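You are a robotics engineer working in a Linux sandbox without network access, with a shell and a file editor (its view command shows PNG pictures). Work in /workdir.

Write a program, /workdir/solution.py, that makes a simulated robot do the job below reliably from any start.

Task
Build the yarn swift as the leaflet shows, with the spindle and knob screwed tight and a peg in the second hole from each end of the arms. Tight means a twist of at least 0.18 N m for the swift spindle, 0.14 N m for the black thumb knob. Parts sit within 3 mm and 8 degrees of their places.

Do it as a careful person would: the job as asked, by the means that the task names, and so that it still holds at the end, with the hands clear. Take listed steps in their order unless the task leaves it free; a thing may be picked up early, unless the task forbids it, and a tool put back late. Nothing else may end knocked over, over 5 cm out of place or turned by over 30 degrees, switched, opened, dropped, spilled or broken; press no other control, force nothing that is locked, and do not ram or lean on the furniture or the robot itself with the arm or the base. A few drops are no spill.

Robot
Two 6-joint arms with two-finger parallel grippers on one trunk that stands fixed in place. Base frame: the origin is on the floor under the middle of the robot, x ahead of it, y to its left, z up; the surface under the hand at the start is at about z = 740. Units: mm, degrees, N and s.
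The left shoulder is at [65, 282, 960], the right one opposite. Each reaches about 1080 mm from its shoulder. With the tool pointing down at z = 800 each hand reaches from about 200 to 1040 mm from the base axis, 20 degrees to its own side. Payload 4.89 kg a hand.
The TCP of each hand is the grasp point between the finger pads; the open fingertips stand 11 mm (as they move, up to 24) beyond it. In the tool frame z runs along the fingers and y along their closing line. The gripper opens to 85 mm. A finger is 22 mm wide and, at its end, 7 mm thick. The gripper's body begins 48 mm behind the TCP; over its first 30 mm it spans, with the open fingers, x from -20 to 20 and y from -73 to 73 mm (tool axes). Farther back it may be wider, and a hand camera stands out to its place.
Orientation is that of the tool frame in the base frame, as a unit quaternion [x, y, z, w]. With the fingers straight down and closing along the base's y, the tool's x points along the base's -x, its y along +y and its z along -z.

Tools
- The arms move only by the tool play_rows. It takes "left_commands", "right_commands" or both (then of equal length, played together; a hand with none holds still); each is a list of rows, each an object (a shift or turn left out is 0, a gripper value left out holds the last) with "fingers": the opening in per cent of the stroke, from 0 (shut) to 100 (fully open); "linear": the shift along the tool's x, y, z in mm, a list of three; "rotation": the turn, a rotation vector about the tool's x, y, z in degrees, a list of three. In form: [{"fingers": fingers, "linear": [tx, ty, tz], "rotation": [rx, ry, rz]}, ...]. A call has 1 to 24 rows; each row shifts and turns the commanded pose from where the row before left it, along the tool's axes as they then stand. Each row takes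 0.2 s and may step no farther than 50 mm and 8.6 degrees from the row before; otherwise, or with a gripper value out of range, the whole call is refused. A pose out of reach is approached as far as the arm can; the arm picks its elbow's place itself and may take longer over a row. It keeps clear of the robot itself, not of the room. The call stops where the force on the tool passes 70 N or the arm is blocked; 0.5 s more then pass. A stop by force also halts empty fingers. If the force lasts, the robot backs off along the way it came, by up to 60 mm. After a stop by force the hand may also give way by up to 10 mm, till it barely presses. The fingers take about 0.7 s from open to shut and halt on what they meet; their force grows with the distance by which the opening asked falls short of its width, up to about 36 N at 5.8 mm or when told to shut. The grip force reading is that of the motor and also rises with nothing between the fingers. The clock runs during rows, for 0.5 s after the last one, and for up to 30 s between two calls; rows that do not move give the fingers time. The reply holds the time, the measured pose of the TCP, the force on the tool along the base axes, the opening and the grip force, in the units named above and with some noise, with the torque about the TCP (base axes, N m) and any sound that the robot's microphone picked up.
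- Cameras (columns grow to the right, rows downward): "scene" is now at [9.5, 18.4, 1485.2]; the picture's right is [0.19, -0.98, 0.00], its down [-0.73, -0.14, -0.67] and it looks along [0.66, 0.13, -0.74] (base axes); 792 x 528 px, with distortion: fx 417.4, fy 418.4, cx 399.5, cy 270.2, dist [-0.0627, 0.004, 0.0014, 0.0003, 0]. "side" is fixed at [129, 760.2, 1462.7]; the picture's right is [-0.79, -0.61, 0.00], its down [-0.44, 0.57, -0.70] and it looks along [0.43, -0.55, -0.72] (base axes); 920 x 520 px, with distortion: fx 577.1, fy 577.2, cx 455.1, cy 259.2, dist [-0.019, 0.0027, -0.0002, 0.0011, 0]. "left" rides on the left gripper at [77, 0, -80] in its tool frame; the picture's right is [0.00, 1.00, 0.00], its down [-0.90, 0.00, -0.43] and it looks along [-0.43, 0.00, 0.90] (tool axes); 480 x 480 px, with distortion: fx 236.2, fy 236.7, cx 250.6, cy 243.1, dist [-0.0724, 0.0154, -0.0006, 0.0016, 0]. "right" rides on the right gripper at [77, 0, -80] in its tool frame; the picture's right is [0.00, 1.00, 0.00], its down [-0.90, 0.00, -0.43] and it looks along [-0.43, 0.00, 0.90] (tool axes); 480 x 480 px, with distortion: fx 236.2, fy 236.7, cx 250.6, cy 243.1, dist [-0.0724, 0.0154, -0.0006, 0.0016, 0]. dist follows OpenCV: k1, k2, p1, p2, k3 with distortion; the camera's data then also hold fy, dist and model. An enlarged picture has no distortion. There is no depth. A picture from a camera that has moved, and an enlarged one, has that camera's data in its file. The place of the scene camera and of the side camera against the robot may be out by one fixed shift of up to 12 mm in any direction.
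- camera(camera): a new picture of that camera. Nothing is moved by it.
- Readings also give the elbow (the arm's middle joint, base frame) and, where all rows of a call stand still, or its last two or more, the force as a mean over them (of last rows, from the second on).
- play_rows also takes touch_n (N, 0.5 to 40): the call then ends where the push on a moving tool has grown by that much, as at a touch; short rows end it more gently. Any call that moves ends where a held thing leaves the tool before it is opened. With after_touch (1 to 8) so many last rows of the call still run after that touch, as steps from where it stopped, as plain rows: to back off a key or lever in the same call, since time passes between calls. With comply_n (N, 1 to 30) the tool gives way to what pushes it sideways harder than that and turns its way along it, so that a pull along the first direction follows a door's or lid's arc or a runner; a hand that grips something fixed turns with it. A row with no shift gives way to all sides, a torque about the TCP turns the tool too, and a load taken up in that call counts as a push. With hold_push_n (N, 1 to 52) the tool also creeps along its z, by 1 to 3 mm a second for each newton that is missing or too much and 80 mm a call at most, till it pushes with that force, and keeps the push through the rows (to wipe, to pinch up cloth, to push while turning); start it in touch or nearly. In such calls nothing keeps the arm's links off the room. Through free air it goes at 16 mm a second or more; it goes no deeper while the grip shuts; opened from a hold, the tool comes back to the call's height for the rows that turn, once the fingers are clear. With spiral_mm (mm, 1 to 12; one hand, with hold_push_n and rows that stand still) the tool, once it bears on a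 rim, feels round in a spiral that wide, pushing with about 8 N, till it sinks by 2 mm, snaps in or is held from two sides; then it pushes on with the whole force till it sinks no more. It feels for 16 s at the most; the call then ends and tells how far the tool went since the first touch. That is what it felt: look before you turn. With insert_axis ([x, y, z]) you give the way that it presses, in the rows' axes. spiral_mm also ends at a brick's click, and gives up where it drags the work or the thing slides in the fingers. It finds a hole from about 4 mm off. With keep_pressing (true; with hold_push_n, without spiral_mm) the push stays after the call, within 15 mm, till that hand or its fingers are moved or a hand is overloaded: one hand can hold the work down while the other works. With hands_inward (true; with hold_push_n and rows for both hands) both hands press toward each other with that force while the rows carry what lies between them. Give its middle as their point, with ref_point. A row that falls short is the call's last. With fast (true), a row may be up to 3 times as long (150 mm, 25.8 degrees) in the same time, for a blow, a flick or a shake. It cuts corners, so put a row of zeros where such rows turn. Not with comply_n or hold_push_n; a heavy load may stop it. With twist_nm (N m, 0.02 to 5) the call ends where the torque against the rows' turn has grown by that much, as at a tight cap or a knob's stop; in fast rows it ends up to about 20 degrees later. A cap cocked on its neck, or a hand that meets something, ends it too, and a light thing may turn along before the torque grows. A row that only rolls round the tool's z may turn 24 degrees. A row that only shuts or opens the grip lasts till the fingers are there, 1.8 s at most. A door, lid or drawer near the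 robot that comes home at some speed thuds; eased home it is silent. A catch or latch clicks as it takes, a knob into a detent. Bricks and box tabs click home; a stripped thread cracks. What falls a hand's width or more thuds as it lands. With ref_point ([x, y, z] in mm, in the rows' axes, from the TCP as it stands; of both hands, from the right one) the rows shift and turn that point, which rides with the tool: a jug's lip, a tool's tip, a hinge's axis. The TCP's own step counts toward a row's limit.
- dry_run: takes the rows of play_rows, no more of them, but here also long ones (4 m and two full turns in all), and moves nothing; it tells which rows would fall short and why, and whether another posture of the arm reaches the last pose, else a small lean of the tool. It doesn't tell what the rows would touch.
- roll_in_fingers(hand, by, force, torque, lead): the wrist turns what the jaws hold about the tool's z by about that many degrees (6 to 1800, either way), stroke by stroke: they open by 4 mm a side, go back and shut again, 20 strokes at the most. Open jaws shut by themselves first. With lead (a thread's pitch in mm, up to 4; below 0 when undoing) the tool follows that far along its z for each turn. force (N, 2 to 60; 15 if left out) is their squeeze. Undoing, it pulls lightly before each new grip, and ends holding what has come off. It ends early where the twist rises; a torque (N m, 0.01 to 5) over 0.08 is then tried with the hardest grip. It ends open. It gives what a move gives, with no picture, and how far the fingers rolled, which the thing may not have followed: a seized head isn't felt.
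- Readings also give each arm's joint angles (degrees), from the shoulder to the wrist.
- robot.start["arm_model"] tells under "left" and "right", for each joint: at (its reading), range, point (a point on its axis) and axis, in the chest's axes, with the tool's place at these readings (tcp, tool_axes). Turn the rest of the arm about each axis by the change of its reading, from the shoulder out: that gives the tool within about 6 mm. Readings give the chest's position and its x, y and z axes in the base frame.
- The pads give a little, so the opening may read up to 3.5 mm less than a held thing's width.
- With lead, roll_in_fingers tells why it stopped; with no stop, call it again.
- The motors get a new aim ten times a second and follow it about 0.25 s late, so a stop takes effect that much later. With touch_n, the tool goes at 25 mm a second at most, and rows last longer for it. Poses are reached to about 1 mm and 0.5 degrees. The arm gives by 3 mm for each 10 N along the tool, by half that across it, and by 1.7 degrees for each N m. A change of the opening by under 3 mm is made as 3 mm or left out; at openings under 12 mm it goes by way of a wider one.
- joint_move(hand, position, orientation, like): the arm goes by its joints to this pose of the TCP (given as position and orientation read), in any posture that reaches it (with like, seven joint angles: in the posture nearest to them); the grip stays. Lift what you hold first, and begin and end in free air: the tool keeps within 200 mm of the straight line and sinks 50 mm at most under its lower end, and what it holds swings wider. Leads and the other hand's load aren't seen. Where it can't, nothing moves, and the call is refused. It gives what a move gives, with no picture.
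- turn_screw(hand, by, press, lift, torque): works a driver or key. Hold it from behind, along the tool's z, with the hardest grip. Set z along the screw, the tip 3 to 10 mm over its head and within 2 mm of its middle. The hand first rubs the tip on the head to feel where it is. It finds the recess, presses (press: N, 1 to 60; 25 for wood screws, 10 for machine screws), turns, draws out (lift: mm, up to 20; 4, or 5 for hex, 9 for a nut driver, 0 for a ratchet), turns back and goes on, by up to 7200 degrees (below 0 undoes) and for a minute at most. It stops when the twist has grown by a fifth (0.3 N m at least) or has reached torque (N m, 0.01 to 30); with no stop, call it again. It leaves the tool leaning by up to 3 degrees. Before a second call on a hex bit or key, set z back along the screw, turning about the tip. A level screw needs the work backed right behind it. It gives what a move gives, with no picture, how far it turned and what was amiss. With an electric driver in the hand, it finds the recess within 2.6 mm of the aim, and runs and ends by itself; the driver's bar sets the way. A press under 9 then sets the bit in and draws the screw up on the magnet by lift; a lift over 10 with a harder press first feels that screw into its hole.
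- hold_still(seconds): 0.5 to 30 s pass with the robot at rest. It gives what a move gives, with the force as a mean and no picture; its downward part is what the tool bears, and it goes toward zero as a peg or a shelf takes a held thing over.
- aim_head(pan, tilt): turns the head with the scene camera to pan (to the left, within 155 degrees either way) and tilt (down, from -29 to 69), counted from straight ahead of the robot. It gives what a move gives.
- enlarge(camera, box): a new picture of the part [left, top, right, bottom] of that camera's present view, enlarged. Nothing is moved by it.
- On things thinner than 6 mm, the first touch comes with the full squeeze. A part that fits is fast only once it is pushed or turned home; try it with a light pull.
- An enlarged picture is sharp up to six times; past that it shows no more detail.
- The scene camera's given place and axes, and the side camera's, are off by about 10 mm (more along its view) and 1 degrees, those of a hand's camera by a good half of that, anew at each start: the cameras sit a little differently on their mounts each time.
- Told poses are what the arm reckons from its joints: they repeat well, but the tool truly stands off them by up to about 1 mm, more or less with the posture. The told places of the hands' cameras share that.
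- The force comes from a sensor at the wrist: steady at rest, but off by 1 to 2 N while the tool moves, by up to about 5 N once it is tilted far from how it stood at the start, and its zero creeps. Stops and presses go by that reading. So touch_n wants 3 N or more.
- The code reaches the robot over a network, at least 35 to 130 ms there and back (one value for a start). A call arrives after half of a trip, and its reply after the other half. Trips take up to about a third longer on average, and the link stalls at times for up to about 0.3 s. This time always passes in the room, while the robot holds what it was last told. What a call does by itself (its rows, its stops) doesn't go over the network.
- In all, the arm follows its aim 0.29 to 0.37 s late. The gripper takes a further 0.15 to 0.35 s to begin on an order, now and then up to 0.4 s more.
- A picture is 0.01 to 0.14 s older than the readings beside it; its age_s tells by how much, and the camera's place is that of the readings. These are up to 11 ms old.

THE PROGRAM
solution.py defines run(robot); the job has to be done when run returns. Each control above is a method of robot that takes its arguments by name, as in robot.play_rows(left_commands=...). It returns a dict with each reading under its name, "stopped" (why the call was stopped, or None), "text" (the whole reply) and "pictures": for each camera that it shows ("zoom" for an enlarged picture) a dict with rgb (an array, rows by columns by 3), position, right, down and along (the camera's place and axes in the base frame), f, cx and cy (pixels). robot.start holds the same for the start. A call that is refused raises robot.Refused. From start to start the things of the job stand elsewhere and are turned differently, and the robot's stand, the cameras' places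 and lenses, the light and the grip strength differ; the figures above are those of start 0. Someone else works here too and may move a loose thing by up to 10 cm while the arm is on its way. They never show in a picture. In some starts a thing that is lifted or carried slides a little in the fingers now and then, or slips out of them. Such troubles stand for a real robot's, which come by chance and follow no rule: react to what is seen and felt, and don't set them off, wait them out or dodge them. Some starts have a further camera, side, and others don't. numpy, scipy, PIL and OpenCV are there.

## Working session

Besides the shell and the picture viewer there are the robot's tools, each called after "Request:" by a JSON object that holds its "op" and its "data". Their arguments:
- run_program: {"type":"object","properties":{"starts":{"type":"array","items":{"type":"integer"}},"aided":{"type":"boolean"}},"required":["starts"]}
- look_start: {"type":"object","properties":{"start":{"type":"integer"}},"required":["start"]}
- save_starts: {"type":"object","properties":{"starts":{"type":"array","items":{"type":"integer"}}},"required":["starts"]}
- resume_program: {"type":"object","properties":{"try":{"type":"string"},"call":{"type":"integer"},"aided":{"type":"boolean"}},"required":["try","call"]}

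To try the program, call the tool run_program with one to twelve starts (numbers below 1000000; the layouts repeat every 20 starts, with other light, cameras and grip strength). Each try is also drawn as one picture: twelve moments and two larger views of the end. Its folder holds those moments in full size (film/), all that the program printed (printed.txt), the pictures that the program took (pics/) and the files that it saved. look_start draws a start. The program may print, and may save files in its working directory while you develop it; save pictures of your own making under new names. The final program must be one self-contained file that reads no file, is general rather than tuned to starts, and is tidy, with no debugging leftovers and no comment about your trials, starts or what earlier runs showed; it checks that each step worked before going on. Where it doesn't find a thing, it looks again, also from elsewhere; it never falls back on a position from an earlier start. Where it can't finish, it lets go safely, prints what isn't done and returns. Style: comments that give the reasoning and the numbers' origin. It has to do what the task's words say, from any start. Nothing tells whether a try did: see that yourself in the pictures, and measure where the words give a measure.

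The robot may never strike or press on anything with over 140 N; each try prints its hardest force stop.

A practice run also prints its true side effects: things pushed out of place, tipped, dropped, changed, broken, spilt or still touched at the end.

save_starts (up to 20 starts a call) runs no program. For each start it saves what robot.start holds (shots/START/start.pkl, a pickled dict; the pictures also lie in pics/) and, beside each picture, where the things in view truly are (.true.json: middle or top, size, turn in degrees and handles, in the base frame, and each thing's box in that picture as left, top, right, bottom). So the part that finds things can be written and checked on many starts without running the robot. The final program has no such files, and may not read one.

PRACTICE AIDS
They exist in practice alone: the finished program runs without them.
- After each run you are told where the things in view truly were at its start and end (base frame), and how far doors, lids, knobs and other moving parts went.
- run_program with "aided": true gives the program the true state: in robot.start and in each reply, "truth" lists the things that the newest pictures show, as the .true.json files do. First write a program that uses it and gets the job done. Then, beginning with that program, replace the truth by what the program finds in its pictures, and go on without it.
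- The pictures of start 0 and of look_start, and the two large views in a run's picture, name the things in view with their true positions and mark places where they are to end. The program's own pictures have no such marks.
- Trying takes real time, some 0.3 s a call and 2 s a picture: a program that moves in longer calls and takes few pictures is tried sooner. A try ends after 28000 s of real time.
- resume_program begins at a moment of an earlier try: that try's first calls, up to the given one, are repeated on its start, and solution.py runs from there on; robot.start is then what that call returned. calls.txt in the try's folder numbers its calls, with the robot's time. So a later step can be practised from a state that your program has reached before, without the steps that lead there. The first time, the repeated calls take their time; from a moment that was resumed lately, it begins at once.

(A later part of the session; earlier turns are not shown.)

```bash
cd /workdir && ls; ls runs 2>/dev/null | tail -12; ls -d */044* 2>/dev/null; cat dev/pg.py
```

```text
__pycache__
build.sh
dev
last.sh
mont.py
pics
runs
shots
solution.py
src
src_v1
src_v2
src_v3
src_v4
src_v5
start0
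xb.sh
xp.sh
043_start4
043_start9
044_start17
044_start18
044_start40
044_start48
044_start49
044_start50
044_start51
044_start52
044_start56
044_start59
runs/044_start17
runs/044_start18
runs/044_start40
runs/044_start48
runs/044_start49
runs/044_start50
runs/044_start51
runs/044_start52
runs/044_start56
runs/044_start59
import re,sys,glob,numpy as np
np.set_printoptions(precision=1,suppress=True)
def vec(s): return np.array([float(x) for x in s.split()])
for f in sorted(sum((glob.glob(f'runs/{r}*/log.txt') for r in sys.argv[1:]),[])):
    on=False; cur=None; c=None
    def flush():
        global cur
        if cur and cur['lo']:
            u=cur['h']-c; u/=np.linalg.norm(u); t=np.array([-u[1],u[0]])
            print(f[5:-8].replace('_start','.'),'hd %4.0f'%np.degrees(np.arctan2(u[1],u[0])),'q',' '.join(cur['q']),'off(out,t)',' '.join('%4.1f,%4.1f'%(o[:2]@u,o[:2]@t) for o in [cur['land']]+cur['lo'][:2]),'sag',' '.join('%.1f'%s for s in cur['sag'][1:5]),cur['note'])
        cur=None
    for l in open(f):
        m=re.search(r'check dark arm q \S+ \[(.*?)\]',l)
        if m: c=vec(m[1])[:2]
        m=re.search(r'aim peg hole q (\S+) \[(.*?)\]',l)
        if m: flush(); cur=dict(h=vec(m[2])[:2],q=[m[1][2:]],lo=[],sag=[],note='',land=np.zeros(3))
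        if not cur: continue
        if m:=re.search(r'watch peg( hole)? q (\S+)',l): cur['q'].append(m[2][2:])
        if m:=re.search(r'land off \[(.*?)\]',l): cur['land']=vec(m[1])
        if m:=re.search(r'lower \S+ off \[(.*?)\]',l): cur['lo'].append(vec(m[1]))
        if m:=re.search(r'neighbour.* d \[(.*?)\]',l): cur['sag'].append(-vec(m[1])[2])
        if 'catches' in l: cur['note']+=' CATCH'
        if 'thud' in l: cur['note']+=' thud'
    flush()
015: peg 1.8mm off catches on chamfer (2.5 in), tilts arm 3deg with only 1N, then snaps -> other pegs ejected. Plan: precise aim + release at mouth so it drops in.
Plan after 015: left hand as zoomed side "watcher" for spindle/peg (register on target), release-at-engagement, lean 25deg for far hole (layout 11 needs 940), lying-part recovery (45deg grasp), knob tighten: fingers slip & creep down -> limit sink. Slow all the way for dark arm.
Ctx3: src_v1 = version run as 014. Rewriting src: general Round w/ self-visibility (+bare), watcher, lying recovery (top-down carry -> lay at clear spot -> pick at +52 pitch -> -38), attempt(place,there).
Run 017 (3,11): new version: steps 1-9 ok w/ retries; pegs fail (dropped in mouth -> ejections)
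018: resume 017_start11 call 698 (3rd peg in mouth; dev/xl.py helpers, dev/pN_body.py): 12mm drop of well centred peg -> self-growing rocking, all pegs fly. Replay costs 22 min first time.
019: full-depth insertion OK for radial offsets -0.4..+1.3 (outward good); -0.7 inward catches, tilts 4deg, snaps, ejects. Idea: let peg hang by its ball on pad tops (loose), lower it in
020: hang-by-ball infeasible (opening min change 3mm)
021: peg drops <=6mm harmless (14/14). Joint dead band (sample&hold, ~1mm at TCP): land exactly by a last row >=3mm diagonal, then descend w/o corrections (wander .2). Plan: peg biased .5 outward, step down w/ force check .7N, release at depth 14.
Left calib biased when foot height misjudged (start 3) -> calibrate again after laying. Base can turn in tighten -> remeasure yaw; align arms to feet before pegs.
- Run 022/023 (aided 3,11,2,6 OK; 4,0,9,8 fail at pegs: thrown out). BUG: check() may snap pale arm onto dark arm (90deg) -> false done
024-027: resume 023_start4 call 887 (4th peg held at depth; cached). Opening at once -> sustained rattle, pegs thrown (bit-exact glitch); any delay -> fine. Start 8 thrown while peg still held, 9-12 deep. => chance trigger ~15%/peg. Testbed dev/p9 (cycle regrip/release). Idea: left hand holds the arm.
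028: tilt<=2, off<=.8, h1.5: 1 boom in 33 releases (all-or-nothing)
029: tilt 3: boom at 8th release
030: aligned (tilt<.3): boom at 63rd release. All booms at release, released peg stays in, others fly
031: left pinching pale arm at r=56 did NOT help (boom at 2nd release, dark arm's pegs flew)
018 re-read: ONE peg alone sustains rattle (lateral, ~15 rad/s), arms calm once it is out. Next: V2 cage release (open to ~18.5 first), V1 no drop
032: cage release (17.5 first), tilt 3: boom at 17th
034: single peg booms too (bench() in xl.py goes on after booms). tilt3: h1.5 7/24, h0.3 2/23, mostly tilt about world y. Pegs thrown on table = 'side effects none' so recovery counts
035: tilt<=1,h .3-1.5: 0/150 booms; pressing (h<0) 2/50. => make real tilt <=1deg, never press
ROOT CAUSE: measure_grip false closing-plane tilt (ball vs black links) -> real tilt 1.5-2deg. Fix: lower_end fit in zoomed front view (y,rx) + side (x,z,ry); drop force check (noise .3N), use sag of neighbour hole
037: side fit of far dark hole biased .5 (grazing; near rim hides bore) -> Countersunk model, nearer post, last fit in front view
038: 20/20 clean insertions
039 (1,7 ok; 5 foot not verified; 10 foot out of left reach; 12 dark arm; 13 washer)
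Runs with 6 starts go in parallel (27 min). Plan after 039: calib without inspect; pitched bar grasps; ground map/board edge; rolled bars (double V handover, set down at home); discs on edge; slide swift away (make_room); stress harness with injected drops (dev/drop.py)
040: start17 = spindle slipped during lift, fell back in socket, re-gripped 33 higher, dragged board -> need post-lift check + high carry
040 analysis (dev/tw.py, tw2.py): spindle rel angle -7 after run_down, +2..7 after tighten, +14..17 after knob => spindle tighten marginal; tilted-wrist torque noise .08. Experiment t1: resume 040_start18 call 355, left hand holds foot
041/042: collar = 12-gon (torque peaks every 30deg of slip); gripping gives jitter .07; left holds foot end at 45deg r=122 yaw -135, right yaw 75->10 no press => +8 in weak start (0.18 ~ +3, slope .012/deg); knob drives spindle to +14. Spindle backs off up to 7deg during knob run_down (cause unknown)
Ctx: src_v5 = before fixes of 040. After a twist_nm stop the reading goes negative (hand turns back) => don't use twist stops to tighten; slower last strokes in run_down.
043: measure_slide ok (>=22mm within 3.5). Fixes 1-5 written; 044 = aided batch
```

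```bash
cd /workdir && python3 dev/pg.py 044 | grep -E "044.50|CATCH"; grep -n ">>>" runs/044_start50/log.txt | cut -c1-150; tail -60 runs/044_start50/printed.txt | cut -c1-200 | tail -30
```

```text
044.48 hd  -46 q 61 54 72 72 72 72 off(out,t)  0.3, 0.0  0.3, 0.1  0.4, 0.0 sag 1.5  CATCH
044.49 hd  -45 q 62 50 71 70 71 69 off(out,t)  0.6, 0.3  0.4, 0.3  0.3, 0.3 sag 0.8  CATCH
044.50 hd   43 q 50 59 67 67 67 67 off(out,t)  0.1, 0.1  0.3,-0.1  0.3, 0.0 sag 0.0 -0.1 -0.0 -0.0 
044.50 hd  134 q 60 57 61 67 62 67 off(out,t) -0.1,-0.0 -0.1,-0.1 -0.3,-0.0 sag 0.0 -0.0 0.0 0.1 
044.50 hd  -46 q 52 61 75 70 75 70 off(out,t)  0.1,-0.2 -0.1, 0.1  0.1, 0.4 sag -0.5 -0.4 -0.3 -0.4 
044.50 hd -136 q 49 61 77 59 77 59 off(out,t)  0.2,-0.1 -0.6,-0.4 -0.8,-0.2 sag 1.6  thud CATCH thud
044.50 hd -131 q 58 61 77 70 77 71 off(out,t)  0.1, 0.1  0.0, 0.0 -0.1, 0.1 sag -0.1 -0.1 -0.1 -0.1 
044.50 hd   45 q 62 59 65 47 65 47 off(out,t) -0.1,-0.1 -0.3,-0.3 -0.1,-0.2 sag 0.0 0.0 0.1 0.0 
044.50 hd  112 q 75 61 52 52 51 54 off(out,t) -0.1, 0.1 -0.0,-0.1  0.0, 0.1 sag 0.1 0.0 0.1 -0.0 
044.51 hd   42 q 59 51 59 66 59 70 off(out,t)  0.1,-0.2 -0.1,-0.9  0.0,-0.8 sag 2.4  CATCH
044.56 hd   43 q 66 56 56 68 56 68 off(out,t)  0.1, 0.0  0.6,-0.1  0.4,-0.1 sag 2.6  CATCH
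41: 148.8 c99 >>> done: lay the notched foot
58: 194.7 c132 >>> done: fit the cross foot
102: 414.1 c253 >>> the spindle is tight at 0.36 N m
103: 414.1 c253 >>> done: screw in the spindle
123: 465.9 c291 >>> done: slide on the spacer
134: 491.9 c309 >>> the nylon ring slipped out of the fingers; starting this step again
138: 501.4 c319 >>> the nylon ring is not in its place
172: 554.8 c356 >>> done: slide on the nylon ring
189: 611.5 c395 >>> done: slide on the pale arm
205: 654.8 c426 >>> done: fit the dark arm
221: 703.1 c454 >>> the brass washer stopped 18 mm short; trying again
232: 729.9 c478 >>> done: slide on the washer
264: 922.3 c587 >>> the thumb knob is tight at 0.36 N m
265: 922.3 c587 >>> done: screw on the knob
385:1132.6 c760 >>> the peg catches in its hole; trying again
422:1204.8 c823 >>> a peg has come out of its hole
425:1218.2 c831 >>> a peg has come out of its hole
428:1237.7 c840 >>> a peg has come out of its hole
644:1711.1 c1150 >>> the peg lies so that it cannot be taken; starting this step again
663:1739.0 c1168 >>> the peg lies so that it cannot be taken; starting this step again
682:1767.3 c1187 >>> the peg lies so that it cannot be taken; starting this step again
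701:1795.0 c1206 >>> the peg lies so that it cannot be taken; starting this step again
720:1824.7 c1225 >>> the peg lies so that it cannot be taken; starting this step again
743:1861.7 c1249 >>> the peg lies so that it cannot be taken; starting this step again
762:1892.0 c1268 >>> the peg lies so that it cannot be taken; starting this step again
781:1922.1 c1287 >>> the peg lies so that it cannot be taken; starting this step again
782:1927.2 c1289 >>> stopped, because the peg could not be fitted
783:1927.2 c1289 >>> not done: set the four pegs
414 the spindle is tight at 0.36 N m
492 the nylon ring slipped out of the fingers; starting this step again
501 the nylon ring is not in its place
703 the brass washer stopped 18 mm short; trying again
922 the thumb knob is tight at 0.36 N m
1133 the peg catches in its hole; trying again
1205 a peg has come out of its hole
1218 a peg has come out of its hole
1238 a peg has come out of its hole
1711 the peg lies so that it cannot be taken; starting this step again
1739 the peg lies so that it cannot be taken; starting this step again
1767 the peg lies so that it cannot be taken; starting this step again
1795 the peg lies so that it cannot be taken; starting this step again
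1825 the peg lies so that it cannot be taken; starting this step again
1862 the peg lies so that it cannot be taken; starting this step again
1892 the peg lies so that it cannot be taken; starting this step again
1922 the peg lies so that it cannot be taken; starting this step again
1927 stopped, because the peg could not be fitted
1927 not done: set the four pegs
```

```bash
cd /workdir && grep -n ">>>" runs/044_start59/log.txt | cut -c1-150; grep -n ">>>" runs/044_start52/log.txt | cut -c1-150; grep -n ">>>" runs/044_start56/log.txt | cut -c1-150
```

```text
41: 161.8 c99 >>> done: lay the notched foot
58: 215.4 c135 >>> done: fit the cross foot
102: 455.2 c261 >>> the spindle is tight at 0.36 N m
103: 455.2 c261 >>> done: screw in the spindle
123: 501.7 c292 >>> done: slide on the spacer
142: 548.4 c325 >>> done: slide on the nylon ring
159: 599.1 c356 >>> done: slide on the pale arm
175: 649.0 c389 >>> done: fit the dark arm
193: 707.9 c424 >>> done: slide on the washer
208: 745.6 c449 >>> the thumb knob stopped 3 mm short; trying again
217: 755.3 c457 >>> the thumb knob stopped 4 mm short; trying again
226: 764.5 c465 >>> the thumb knob stopped 5 mm short; trying again
235: 775.4 c474 >>> the thumb knob stopped 4 mm short; trying again
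260: 954.0 c573 >>> the thumb knob is tight at 0.33 N m
261: 954.0 c573 >>> done: screw on the knob
397:1214.8 c786 >>> done: set the four pegs
59: 174.0 c120 >>> done: lay the notched foot
77: 220.8 c155 >>> done: fit the cross foot
120: 437.6 c274 >>> the spindle is tight at 0.37 N m
121: 437.6 c274 >>> done: screw in the spindle
141: 488.3 c311 >>> done: slide on the spacer
160: 531.5 c345 >>> done: slide on the nylon ring
177: 584.3 c382 >>> done: slide on the pale arm
192: 626.3 c412 >>> the dark arm stopped 31 mm short; trying again
202: 644.7 c427 >>> the dark arm stopped 32 mm short; trying again
212: 660.5 c440 >>> the dark arm stopped 32 mm short; trying again
223: 686.8 c460 >>> done: fit the dark arm
241: 743.0 c501 >>> done: slide on the washer
272: 940.2 c618 >>> the thumb knob is tight at 0.30 N m
273: 940.2 c618 >>> done: screw on the knob
409:1179.5 c830 >>> done: set the four pegs
41: 151.6 c97 >>> done: lay the notched foot
58: 198.3 c128 >>> done: fit the cross foot
84: 244.2 c157 >>> the spindle stopped 16 mm short; trying again
114: 440.4 c258 >>> the spindle is tight at 0.39 N m
115: 440.4 c258 >>> done: screw in the spindle
133: 476.2 c282 >>> the spacer stopped 69 mm short; trying again
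144: 497.9 c299 >>> done: slide on the spacer
163: 549.8 c337 >>> done: slide on the nylon ring
180: 603.9 c373 >>> done: slide on the pale arm
196: 654.0 c409 >>> done: fit the dark arm
268: 737.4 c449 >>> the fingers missed the brass washer; starting this step again
290: 802.3 c495 >>> done: slide on the washer
321:1014.0 c613 >>> the thumb knob is tight at 0.30 N m
322:1014.0 c613 >>> done: screw on the knob
353:1084.5 c664 >>> the peg catches in its hole; trying again
481:1312.0 c851 >>> done: set the four pegs
```

```bash
cd /workdir && sed -n 194,246p runs/044_start59/log.txt | cut -c1-175; echo; sed -n 178,222p runs/044_start52/log.txt | cut -c1-175
```

```text
 712.8 c427     spot peg 800 ['0.86@760,-125', '0.86@760,-200', '0.74@760,-275', '0.66@680,-276', '0.23@784,-285']
 712.8 c427     spot thumb knob 753 ['0.58@478,-268', '0.23@691,-277', '0.23@672,-122', '0.21@661,-279', '0.21@759,-196']
 712.8 c427   survey#68 right [ 655.5 -200.7 1070.2]
 717.9 c431   fit#69 measure_loose thumb knob q 0.63 [ 482.4 -267.   744.3] tilt 17.3 yaw 0.3 d [4.2 0.9 1. ] | ERR [ 0.4 -0.  -0.1] tilt 18
 717.9 c431   grasp right thumb knob [ 482.4 -267.   744.3] tilt 17.3 yaw 0.3 tool yaw 0 pitch -17 open 46 room 8.0
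 721.8 c434   fit#70 pick thumb knob q 0.46 [ 482.5 -266.8  744.3] tilt 17.3 yaw 0.3 d [0.1 0.2 0. ] | ERR [ 0.5  0.2 -0.1] tilt 18
 728.6 c438   shut w 30.0 [ 474.6 -266.9  770.4]
 736.3 c442   fit#71 measure_grip thumb knob q 0.47 [582.7 140.5 875.6] tilt 1.7 yaw 120.5 d [-0.1 -0.3  0.1] | ERR [-0.   0.4 -0.4] tilt 1
 736.3 c442   held [ 0.4  0.5 27.2] axis [ 1.5 -1.1]
 736.3 c443   fit#72 check brass washer q 0.49 [605.6 101.5 829. ] tilt 0.0 yaw 0.0 d [-0.2  0.3  0. ] | ERR [-0.4  0.5  0.5] tilt 0
 736.3 c444   fit#73 aim rod's tip q 0.54 [605.2 101.9 850. ] tilt 0.0 yaw 0.0 d [-0.4  0.4  0. ] | ERR [0.2 0.9]
 742.5 c448        land off [-0.   0.2  0.1]
 745.6 c449        r {'touch_n': 4} STOP p [604.2 103.1 875.9] yaw 120.0 F [-0.9  0.   1.4] Tz 0.01 w 30.0
 745.6 c449        lower 845.5 off [-0.3  0.3  3.2] STOP [-0.9  0.   1.4]
 745.6 c449 >>> the thumb knob stopped 3 mm short; trying again
 747.6 c450        lower 864.0 off [ 0.2  0.5 -0.5]  [-1.   0.6 -0.5]
 748.9 c452   fit#74 measure_grip thumb knob q 0.47 [583.5 139.9 875.4] tilt 0.3 yaw 120.2 d [-0.1 -0.   0.3] | ERR [-0.5 -0.   0.4] tilt 1
 748.9 c452   held [ 0.3  0.6 26.9] axis [ 1.6 -1.4]
 748.9 c453   fit#75 check brass washer q 0.50 [605.4 101.4 829. ] tilt 0.0 yaw 0.0 d [-0.1 -0.   0. ] | ERR [-0.6  0.4  0.5] tilt 0
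 748.9 c454   fit#76 aim rod's tip q 0.54 [605.1 101.9 850. ] tilt 0.0 yaw 0.0 d [-0.4  0.4  0. ] | ERR [0.1 0.9]
 752.6 c456        land off [-0.2  0.1 -0.7]
 755.3 c457        r {'touch_n': 4} STOP p [604.7 102.6 876. ] yaw 120.0 F [-1.5  0.2  1.4] Tz 0.01 w 30.0
 755.3 c457        lower 845.5 off [ 0.1 -0.2  3.6] STOP [-1.5  0.2  1.4]
 755.3 c457 >>> the thumb knob stopped 4 mm short; trying again
 757.1 c458        lower 864.0 off [ 0.1 -0.   0. ]  [-1.2  0.2 -0.1]
 758.4 c460   fit#77 measure_grip thumb knob q 0.48 [583.3 140.8 875.7] tilt 0.2 yaw 120.2 d [0.2 0.4 0.5] | ERR [-0.6  0.8 -0.3] tilt 2
 758.4 c460   held [ 0.1  0.2 26.4] axis [ 1.8 -1.8]
 758.4 c461   fit#78 check brass washer q 0.50 [605.5 101.7 829. ] tilt 0.0 yaw 0.0 d [0.  0.3 0. ] | ERR [-0.5  0.7  0.5] tilt 0
 758.4 c462   fit#79 aim rod's tip q 0.53 [605.1 102.2 850. ] tilt 0.0 yaw 0.0 d [-0.4  0.6  0. ] | ERR [0.1 1.2]
 761.9 c464        land off [-0.  -0.1 -0.8]
 764.5 c465        r {'touch_n': 4} STOP p [603.9 103.7 876.6] yaw 120.0 F [-0.9 -0.5  0.9] Tz 0.01 w 30.0
 764.5 c465        lower 845.5 off [ 0.5 -0.4  4.7] STOP [-0.9 -0.5  0.9]
 764.5 c465 >>> the thumb knob stopped 5 mm short; trying again
 766.4 c466        lower 864.0 off [ 0.3 -0.1  0.2]  [-1.4  0.4 -0.4]
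 767.6 c468   fit#80 measure_grip thumb knob q 0.47 [582.8 141.  874.1] tilt 0.6 yaw 120.2 d [-0.4 -0.1 -0.3] | ERR [-0.3 -0.   0.1] tilt 2
 767.6 c468   held [-0.   0.6 26.6] axis [ 1.5 -1.1]
 767.6 c469   fit#81 check brass washer q 0.50 [605.2 101.6 829. ] tilt 0.0 yaw 0.0 d [-0.3 -0.1  0. ] | ERR [-0.8  0.6  0.5] tilt 0
 767.6 c470   fit#82 aim rod's tip q 0.54 [604.7 102.1 850. ] tilt 0.0 yaw 0.0 d [-0.4  0.5  0. ] | ERR [-0.3  1.1]
 772.4 c473        land off [ 0.1 -0.1 -0. ]
 775.4 c474        r {'touch_n': 4} STOP p [604.9 101.7 875.7] yaw 119.6 F [-1.4  0.6  1.2] Tz 0.02 w 30.0
 775.4 c474        lower 845.5 off [-0.3  0.2  3.6] STOP [-1.4  0.6  1.2]
 775.4 c474 >>> the thumb knob stopped 4 mm short; trying again
 777.2 c475        lower 864.0 off [ 0.8 -0.6  0.6]  [-1.3  0.  -0.7]
 778.4 c477   fit#83 measure_grip thumb knob q 0.47 [582.7 140.7 873.8] tilt 0.2 yaw 120.3 d [ 0.7  0.1 -0.6] | ERR [-0.3  0.7 -0.2] tilt 1
 778.4 c477   held [ 0.2 -0.1 27.3] axis [ 1.6 -1. ]
 778.4 c478   fit#84 check brass washer q 0.51 [605.6 101.5 829. ] tilt 0.0 yaw 0.0 d [ 0.4 -0.1  0. ] | ERR [-0.4  0.5  0.5] tilt 0
 778.4 c479   fit#85 aim rod's tip q 0.55 [605.2 101.8 850. ] tilt 0.0 yaw 0.0 d [-0.4  0.3  0. ] | ERR [0.2 0.8]
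 785.9 c484        land off [-0.1  0.2  0.1]
 788.9 c485        lower 845.5 off [ 0.2 -0.1  0.8]  [-1.9 -0.2  2.2]
 796.7 c487        r {'twist_nm': 0.3}  p [604.   99.6 872.4] yaw -120.1 F [-4.7 -1.3  8.4] Tz 0.04 w 30.0
 806.8 c496   fit#86 is_seated thumb knob q 0.65 [604.8 100.7 846.2] tilt 0.0 yaw 0.0 d [-0.8 -0.8 -2.4] | ERR [ 0.8 -0.3  0.2] tilt 0
 822.7 c503        r {'twist_nm': 0.12}  p [604.7 101.4 872. ] yaw -119.7 F [-1.2  3.   2.9] Tz 0.03 w 30.0
 836.1 c508        r {'twist_nm': 0.12}  p [604.7 101.  871.7] yaw -120.2 F [-1.  -0.4  3.4] Tz 0.05 w 29.7

 590.0 c385     spot dark arm 752 ['0.80@682,288', '0.39@649,290', '0.36@715,285', '0.24@748,283']
 590.0 c385   survey#60 left [ 681.   287.1 1139.7]
 595.2 c389   fit#61 measure_loose dark arm q 0.77 [682.3 288.2 746.8] tilt 1.5 yaw -4.4 d [0.7 0.2 1.4] | ERR [ 0.3 -0.1  0.8] tilt 0 dyaw 0.6
 595.2 c389   grasp left dark arm [682.3 287.7 746. ] tilt 0.0 yaw -4.4 tool yaw -4 pitch 0 open 46 room 3.0
 599.7 c392   fit#62 pick dark arm q 0.75 [683. 288. 746.] tilt 0.0 yaw -4.5 d [0.7 0.3 0. ] | ERR [ 1. -0.  0.] tilt 0 dyaw 0.5
 606.2 c396   shut w 33.9 [718.8 284.1 771.9]
 611.9 c400   fit#63 measure_grip dark arm q 0.58 [693.1   3.6 874.8] tilt 0.2 yaw -44.8 d [-0.9  0.   1.6] | ERR [0.2 0.6 1.8] tilt 0 dyaw 0.2
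 611.9 c400   held [36.7  0.4 24.2] axis [-0.3 -0.1]
 611.9 c401   fit#64 check pale arm q 0.54 [655.3 -35.  811. ] tilt 0.0 yaw 45.3 d [0.6 0.1 0. ] | ERR [1.3 0.  0. ] tilt 0 dyaw 0.3
 611.9 c402   fit#65 aim rod's tip q 0.57 [654.7 -36.2 850. ] tilt 0.0 yaw 135.3 d [-0.6 -1.2  0. ] | ERR [ 0.7 -1.2]
 621.7 c410        land off [-0.6 -0.2 -0.7]
 624.8 c411        lower 844.0 off [-0.4 -0.2  0.4]  [ 0.3  0.3 -1.2]
 626.3 c412        l {'touch_n': 5} STOP p [680.1 -62.2 866.3] yaw -44.9 F [ 0.2  0.2 -1.5] Tz 0.01 w 33.9
 626.3 c412        lower 815.0 off [-0.3  0.2 27. ] STOP [ 0.2  0.2 -1.5]
 626.3 c412 >>> the dark arm stopped 31 mm short; trying again
 628.6 c413        lower 864.0 off [-0.8  0.1 -0.7]  [ 0.3  0.3 -1.3]
 629.8 c415   fit#66 measure_grip dark arm q 0.60 [693.5   3.9 875.4] tilt 0.3 yaw -44.3 d [-0.3  0.2 -0.1] | ERR [-0.5 -0.   1.4] tilt 0 dyaw 0.7
 629.8 c415   held [37.1  0.3 24.4] axis [-0.2 -0.1]
 629.8 c416   fit#67 check pale arm q 0.53 [654.9 -35.3 811. ] tilt 0.0 yaw 45.4 d [-0.4 -0.3  0. ] | ERR [ 0.9 -0.3  0. ] tilt 0 dyaw 0.4
 629.8 c417   fit#68 aim rod's tip q 0.56 [654.3 -36.3 850. ] tilt 0.0 yaw 135.4 d [-0.6 -1.   0. ] | ERR [ 0.3 -1.3]
 639.9 c425        land off [ 0.1 -0.1 -0.2]
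 643.0 c426        lower 844.0 off [ 0.6 -0.   0.4]  [ 0.   0.8 -0.9]
 644.7 c427        l {'touch_n': 5} STOP p [680.9 -62.9 867.1] yaw -44.9 F [0.5 0.1 0.9] Tz 0.03 w 33.9
 644.7 c427        lower 815.0 off [ 0.6 -0.2 27.8] STOP [0.5 0.1 0.9]
 644.7 c427 >>> the dark arm stopped 32 mm short; trying again
 647.0 c428        lower 864.0 off [ 0.3 -0.1 -0.3]  [ 0.3  1.2 -1.2]
 648.1 c430   fit#69 measure_grip dark arm q 0.59 [694.1   4.3 875.5] tilt 0.2 yaw -44.8 d [ 0.4  0.3 -0.1] | ERR [0.  0.3 1.5] tilt 0 dyaw 0.2
 648.1 c430   held [37.   0.8 24.4] axis [-0.2 -0.1]
 648.1 c431   fit#70 check pale arm q 0.54 [655.3 -35.2 811. ] tilt 0.0 yaw 45.3 d [0.4 0.1 0. ] | ERR [ 1.3 -0.2  0. ] tilt 0 dyaw 0.3
 648.1 c432   fit#71 aim rod's tip q 0.57 [654.7 -36.2 850. ] tilt 0.0 yaw 135.3 d [-0.6 -1.   0. ] | ERR [ 0.7 -1.2]
 655.9 c438        land off [-0.2 -0.1 -0.2]
 659.0 c439        lower 844.0 off [ 0.2 -0.6  0.5]  [-0.5  0.4 -1.1]
 660.5 c440        l {'touch_n': 5} STOP p [682.1 -63.6 866.8] yaw -43.8 F [0.  0.2 1.9] Tz 0.02 w 33.9
 660.5 c440        lower 815.0 off [ 0.1 -0.2 27.5] STOP [0.  0.2 1.9]
 660.5 c440 >>> the dark arm stopped 32 mm short; trying again
 662.8 c441        lower 864.0 off [-0.3 -0.3 -0.1]  [-0.5  0.7 -1.1]
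 663.9 c443   fit#72 measure_grip dark arm q 0.59 [693.6   3.7 875.1] tilt 0.3 yaw -44.4 d [-0.3  0.  -0.1] | ERR [-0.4  0.7  2.1] tilt 0 dyaw 0.6
 663.9 c443   held [37.2  0.6 24.5] axis [-0.2 -0.1]
 663.9 c444   fit#73 check pale arm q 0.52 [655.2 -34.8 811. ] tilt 0.0 yaw 45.3 d [-0.1  0.4  0. ] | ERR [1.2 0.2 0. ] tilt 0 dyaw 0.3
 663.9 c445   fit#74 aim rod's tip q 0.57 [654.6 -35.9 850. ] tilt 0.0 yaw 135.3 d [-0.6 -1.1  0. ] | ERR [ 0.6 -0.9]
 670.6 c450        land off [-0.1  0.1 -0.3]
 673.7 c451        lower 844.0 off [ 0.4 -0.3  0.8]  [-0.5  0.5 -0.9]
 680.1 c453        lower 815.0 off [ 0.5 -0.3 -0.5]  [ 0.2  1.  -0.6]
 681.6 c454        lower 811.0 off [ 0.6 -0.2  1.4]  [0.1 0.6 2.6]
 686.8 c460   fit#75 is_seated dark arm q 0.42 [653.4 -35.4 812.2] tilt 1.0 yaw 134.1 d [-1.8 -0.6 -1.8] | ERR [-0.5  0.7  1.2] tilt 0 dyaw 0.1
```

```bash
cd /workdir && sed -n 620,663p runs/044_start50/log.txt | cut -c1-175; ls runs/044_start50 runs/044_start50/film
```

```text
1680.2 c1124   fit#347 neighbour peg hole q 0.60 [638.8 151.1 828.5] tilt 0.0 yaw 112.0 d [ 0.2 -0.  -0.1] | ERR [-12.2  29.4]
1681.4 c1125        lower 821.0 off [-0.1 -0.  -0.6]  [-0.2  0.3 -2.8]
1681.4 c1126   fit#348 neighbour peg hole q 0.60 [638.9 151.1 828.6] tilt 0.0 yaw 112.0 d [ 0.2 -0.  -0. ] | ERR [-12.2  29.4]
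1682.6 c1127        lower 817.4 off [ 0.  -0.2  0. ]  [-0.3  0.1 -2.7]
1682.6 c1128   fit#349 neighbour peg hole q 0.59 [638.8 151.1 828.5] tilt 0.0 yaw 112.0 d [ 0.1 -0.  -0.1] | ERR [-12.3  29.4]
1683.8 c1129        lower 814.0 off [ 0.  -0.1  0.3]  [-0.1 -0.3 -2.2]
1683.8 c1130   fit#350 neighbour peg hole q 0.60 [638.8 151.1 828.6] tilt 0.0 yaw 112.0 d [ 0.2 -0.   0. ] | ERR [-12.2  29.4]
1689.2 c1135   fit#351 peg_is_in peg q 0.73 [651.  120.6 813.1] tilt 0.1 yaw -0.0 d [ 0.5  0.1 -0.2] | ERR [ 0.9 -1.4  0.1] tilt 0
1689.2 c1136   fit#352 peg_is_in peg q 0.73 [651.  120.6 813.2] tilt 0.1 yaw -0.0 d [ 0.6  0.  -0.1] | ERR [ 0.9 -1.4  0.2] tilt 0
1694.5 c1139     spot peg 800 ['0.16@566,-12', '0.16@536,-53']
1694.5 c1139   survey#353 right [ 601.1 -249.5 1181. ]
1699.7 c1142     spot peg 800 []
1699.7 c1142   survey#354 right [ 481.2  149.  1081.5]
1703.5 c1145     spot peg 800 ['0.30@548,-107', '0.15@542,-140']
1703.5 c1145   survey#355 right [ 675.7  111.4 1079.3]
1703.5 c1145     spot peg lying ['0.39@728,105', '0.37@797,-6', '0.37@796,-7', '0.32@553,-130', '0.26@826,5']
1711.1 c1150   fit#356 measure_loose peg q 0.38 [754.   60.3 773. ] tilt 106.2 yaw 120.5 d [-2.9 -0.4 19. ] | ERR [ 0.2 -0.8 -1.8] tilt 73
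1711.1 c1150   fit#357 measure_loose peg q 0.72 [704.6 148.8 742.7] tilt 72.4 yaw -61.9 d [  5.8  -0.6 -11.3] | ERR [ 0.3 -0.7 -1.3] tilt 73
1711.1 c1150   fit#358 measure_loose peg q 0.38 [754.1  60.3 773. ] tilt 106.2 yaw 120.5 d [-2.8 -0.4 19. ] | ERR [ 0.2 -0.8 -1.8] tilt 73
1711.1 c1150   fit#359 measure_loose peg q 0.72 [704.6 148.8 742.6] tilt 72.3 yaw -61.9 d [  5.8  -0.6 -11.3] | ERR [ 0.3 -0.7 -1.3] tilt 73
1711.1 c1150   no grasp right peg [704.6 148.8 742.6] tilt 72.3 yaw -61.9
1711.1 c1150   no grasp left peg [704.6 148.8 742.6] tilt 72.3 yaw -61.9
1711.1 c1150   grasp left dark arm [697.9   2.  811. ] tilt 0.0 yaw 112.0 tool yaw -68 pitch 0 open 46 room 3.0
1711.1 c1150   grasp right dark arm [697.9   2.  811. ] tilt 0.0 yaw 112.0 tool yaw -68 pitch 0 open 46 room 3.0
1711.1 c1150 >>> the peg lies so that it cannot be taken; starting this step again
1720.0 c1155     spot peg 800 ['0.26@537,-64', '0.21@571,-81']
1720.0 c1155   survey#360 right [ 600.1   21.7 1070.6]
1723.5 c1158     spot peg 800 ['0.15@566,-12']
1723.5 c1158   survey#361 right [ 601.  -249.7 1179.8]
1728.2 c1161     spot peg 800 []
1728.2 c1161   survey#362 right [ 480.4  149.3 1080.4]
1728.2 c1161     spot peg lying []
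1732.2 c1164     spot peg 800 ['0.30@548,-107', '0.18@556,-84', '0.16@542,-138']
1732.2 c1164   survey#363 right [ 676.1  112.6 1080.2]
1732.2 c1164     spot peg lying ['0.44@725,111', '0.39@796,-7', '0.36@797,-6', '0.33@553,-131', '0.29@549,-139']
1739.0 c1168   fit#364 measure_loose peg q 0.40 [754.1  60.  772.5] tilt 106.0 yaw 120.5 d [-2.5 -8.6 20.6] | ERR [ 0.2 -1.1 -2.1] tilt 73
1739.0 c1168   fit#365 measure_loose peg q 0.72 [704.5 148.7 742.6] tilt 72.3 yaw -62.0 d [11.3 -5.  -9.3] | ERR [ 0.3 -0.8 -1.3] tilt 73
1739.0 c1168   fit#366 measure_loose peg q 0.41 [754.1  60.1 772.6] tilt 106.0 yaw 120.5 d [-2.5 -8.6 20.7] | ERR [ 0.2 -1.  -2.1] tilt 73
1739.0 c1168   fit#367 measure_loose peg q 0.72 [704.6 148.7 742.4] tilt 72.2 yaw -62.0 d [11.3 -5.  -9.4] | ERR [ 0.3 -0.8 -1.3] tilt 73
1739.0 c1168   no grasp right peg [704.5 148.7 742.6] tilt 72.3 yaw -62.0
1739.0 c1168   no grasp left peg [704.5 148.7 742.6] tilt 72.3 yaw -62.0
1739.0 c1168   grasp left dark arm [697.9   2.  811. ] tilt 0.0 yaw 112.0 tool yaw -68 pitch 0 open 46 room 3.0
1739.0 c1168   grasp right dark arm [697.9   2.  811. ] tilt 0.0 yaw 112.0 tool yaw -68 pitch 0 open 46 room 3.0
1739.0 c1168 >>> the peg lies so that it cannot be taken; starting this step again
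runs/044_start50:
calls.txt
film
film.png
fits00.pkl
fits01.pkl
log.txt
pics
printed.txt
solution.py

runs/044_start50/film:
00_0s.png
01_54s.png
02_100s.png
03_185s.png
04_288s.png
05_446s.png
06_650s.png
07_801s.png
08_987s.png
09_1281s.png
10_1581s.png
11_1940s.png
```

View /workdir/runs/044_start50/film.png

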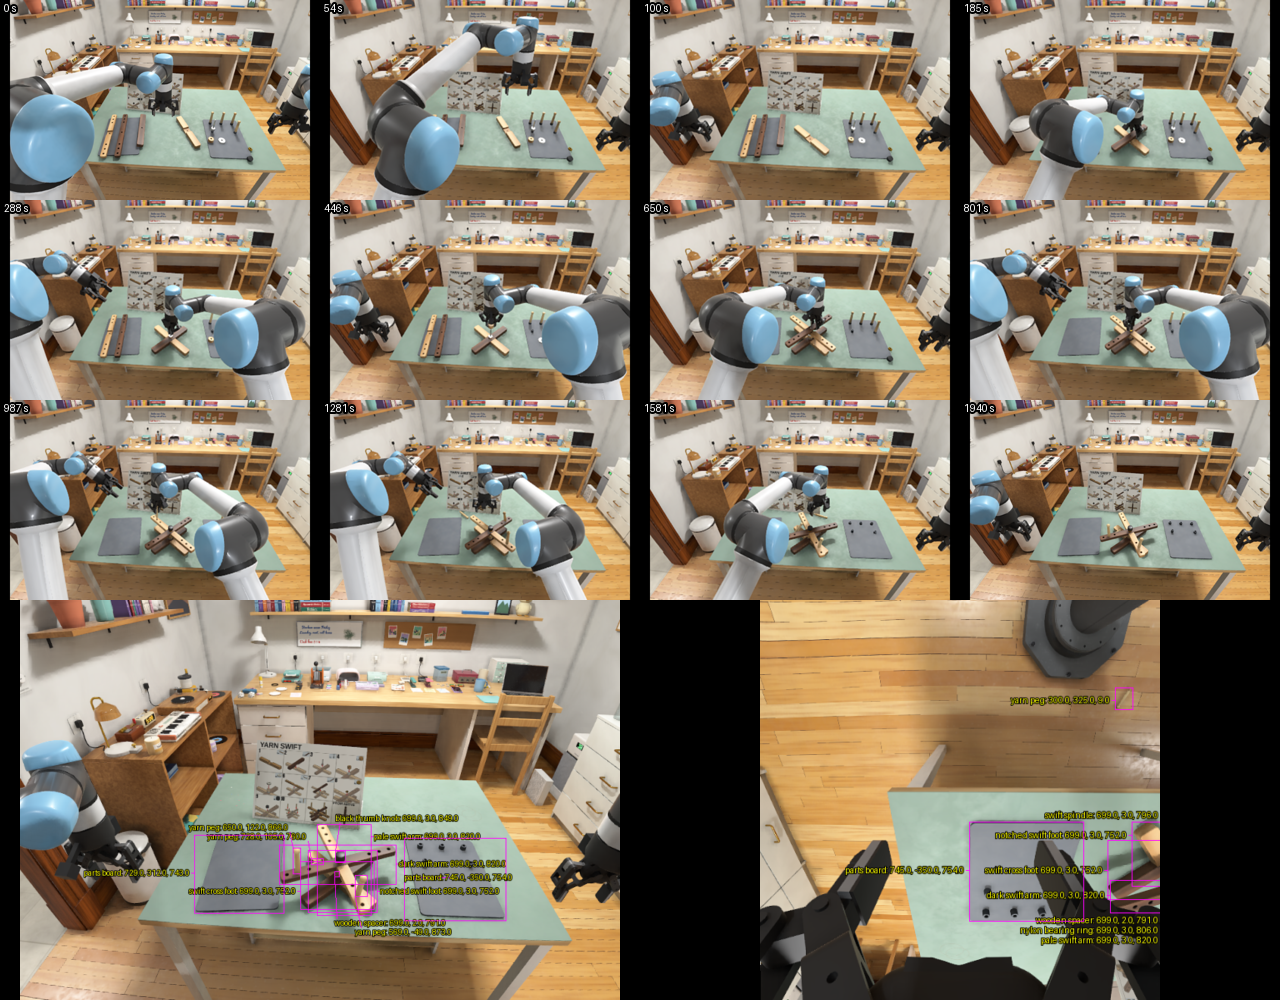

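```bash
cd /workdir && sed -n 368,392p runs/044_start50/log.txt | cut -c1-175; sed -n 755,762p runs/044_start50/calls.txt | cut -c1-300; cat dev/pg2.py; python3 dev/pg.py 044 040 039 038| awk '{print}' | wc -l
```

```text
1114.7 c745   fit#168 <genexpr> peg q 0.67 [ 860.8 -424.6  829. ] tilt 0.6 yaw 0.0 d [ 0.7  0.9 -0.5] | ERR [ 0.8 -0.2 -3. ] tilt 1
1114.7 c745   fit#169 <genexpr> peg q 0.65 [ 863.3 -424.8  823.6] tilt 2.1 yaw -0.0 d [ 3.3  0.9 27.1] | ERR [ 1.5 -0.1 -8.5] tilt 1
1122.0 c749   fit#170 <genexpr> peg q 0.67 [603.5 -88.6 900.5] tilt 1.3 yaw 0.4 d [-0.7  0.9  2.1] | ERR [ 0.2 -0.7 -0.5] tilt 1
1122.0 c749   fit#171 <genexpr> peg q 0.60 [607.4 -88.9 892.5] tilt 2.1 yaw 0.3 d [ 3.1  0.6 27.1] | ERR [ 1.5 -0.5 -8.6] tilt 1
1123.6 c751   fit#172 aim peg hole q 0.49 [606.5 -87.9 829. ] tilt 0.0 yaw 0.0 d [ 1.9 -0.1  0. ] | ERR [-0.4  0. ]
1123.6 c752   fit#173 watch peg hole q 0.61 [607.6 -88.  829.6] tilt 0.0 yaw 0.0 d [ 1.1 -0.1  0.6] | ERR [ 0.7 -0.1]
1123.6 c752   fit#174 watch peg q 0.77 [603.2 -87.2 854.3] tilt 0.2 yaw 0.8 d [-0.2 -0.  -0.1] | ERR [-0.6 -0.3 -0.7] tilt 1
1123.6 c752   fit#175 watch peg q 0.59 [603.2 -86.5 854.3] tilt 0.8 yaw 0.8 d [-0.   0.6  0. ] | ERR [-0.6 -0.2 -0.7] tilt 1
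1123.6 c752   fit#176 watch peg q 0.77 [603.1 -86.5 854.5] tilt 0.8 yaw 0.8 d [-0.  -0.   0.2] | ERR [-0.7 -0.2 -0.5] tilt 1
1123.6 c752   fit#177 watch peg q 0.59 [603.  -86.5 854.5] tilt 0.8 yaw 0.8 d [-0.1  0.   0. ] | ERR [-0.7 -0.2 -0.5] tilt 1
1123.6 c752   held [ 0.7  0.7 70.3] axis [-0.2 -0.6]
1129.2 c756        land off [-0.2 -0.1  0.1]
1129.2 c757   fit#178 neighbour peg hole q 0.63 [631.4 -65.1 829.6] tilt 0.0 yaw 43.1 d [ 1.6  0.2 -0. ] | ERR [24.5 22.8]
1130.8 c758        lower 824.8 off [ 0.1  0.7 -0.1]  [-1.7 -1.1 -0.1]
1130.8 c759   fit#179 neighbour peg hole q 0.63 [631.3 -65.1 828. ] tilt 0.0 yaw 43.1 d [-0.1 -0.  -1.6] | ERR [24.4 22.8]
1132.6 c760   TEXT ['heard: thud, thud']
1132.6 c760        lower 827.0 off [ 0.4  0.7 -0.3]  [-0.5 -0.6 -0.8]
1132.6 c760 >>> the peg catches in its hole; trying again
1134.3 c761   TEXT ['heard: thud']
1134.3 c761        lower 831.0 off [0.1 0.9 0.4]  [-0.4 -0.5 -1.2]
1135.6 c762        lower 843.0 off [ 0.3  0.7 -0.3]  [-0.3 -0.6 -1.3]
1136.5 c764   fit#180 aim peg hole q 0.16 [606.6 -92.7 829. ] tilt 0.0 yaw 0.0 d [ 2.  -4.9  0. ] | ERR [-9.4  3.9]
1140.6 c768   fit#181 check pale arm q 0.55 [699.1  -1.2 811. ] tilt 0.0 yaw 49.4 d [ 1.  -0.9  0. ] | ERR [-0.9 -1.2  0. ] tilt 0 dyaw 0.4
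1143.0 c770   fit#182 <genexpr> peg q 0.69 [615.4 -99.2 899.6] tilt 0.7 yaw 0.5 d [ 0.4 -0.9  1.4] | ERR [-0.2 -0.7 -0.4] tilt 1
1143.0 c770   fit#183 <genexpr> peg q 0.65 [618.8 -99.4 892.3] tilt 2.3 yaw 0.5 d [ 3.9 -1.  27.1] | ERR [ 0.7 -0.8 -7.8] tilt 1
755 1128.1 s play_rows
756 1129.2 s play_rows
757 1129.3 s enlarge
758 1130.8 s play_rows
759 1131.0 s enlarge
760 1132.6 s play_rows
761 1134.3 s play_rows
762 1135.6 s play_rows
import re,sys,glob,numpy as np
np.set_printoptions(precision=2,suppress=True,linewidth=200)
def vec(s): return np.array([float(x) for x in s.split()])
R=[]
for f in sorted(sum((glob.glob(f'runs/{r}*/log.txt') for r in sys.argv[1:]),[])):
    cur=None
    for l in open(f):
        m=re.search(r'aim peg hole q (\S+) \[(.*?)\]',l)
        if m: cur=dict(f=f[5:-8],h=vec(m[2])[:2],o=[],c=int(l.split()[1][1:])); R.append(cur)
        if not cur: continue
        if m:=re.search(r'land off \[(.*?)\]',l): cur['n']=int(l.split()[1][1:])-cur['c']-2
        if m:=re.search(r'(?:land|lower \S+) off \[(.*?)\]',l): cur['o'].append(vec(m[1]))
        if 'catches' in l: cur['o']=cur['o'][:-1]; cur=None
A=[]
for r in R:
    if len(r['o'])<5: continue
    u=r['h']-[60,-420]; d=np.linalg.norm(u); a=np.arctan2(u[1],u[0])-np.arcsin(133/d); u=np.array([np.cos(a),np.sin(a)]); t=np.array([-u[1],u[0]])
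    o=np.array(r['o'][:5]); A.append(np.c_[o[:,:2]@u,o[:,:2]@t,o[:,2]])
    if np.abs(np.diff(A[-1][:,:2],axis=0)).max()>0.42: print(r['f'],'%.0f'%d,r['n'],'rad',A[-1][:,0].round(1),'tan',A[-1][:,1].round(1),'z',A[-1][:,2].round(1))
A=np.array(A); print(len(A),np.bincount([r.get('n',0) for r in R])); print('mean',A.mean(0).T); print('sd',A.std(0).T); print('sd of diff',np.diff(A,axis=1).std(0).T)
83
```

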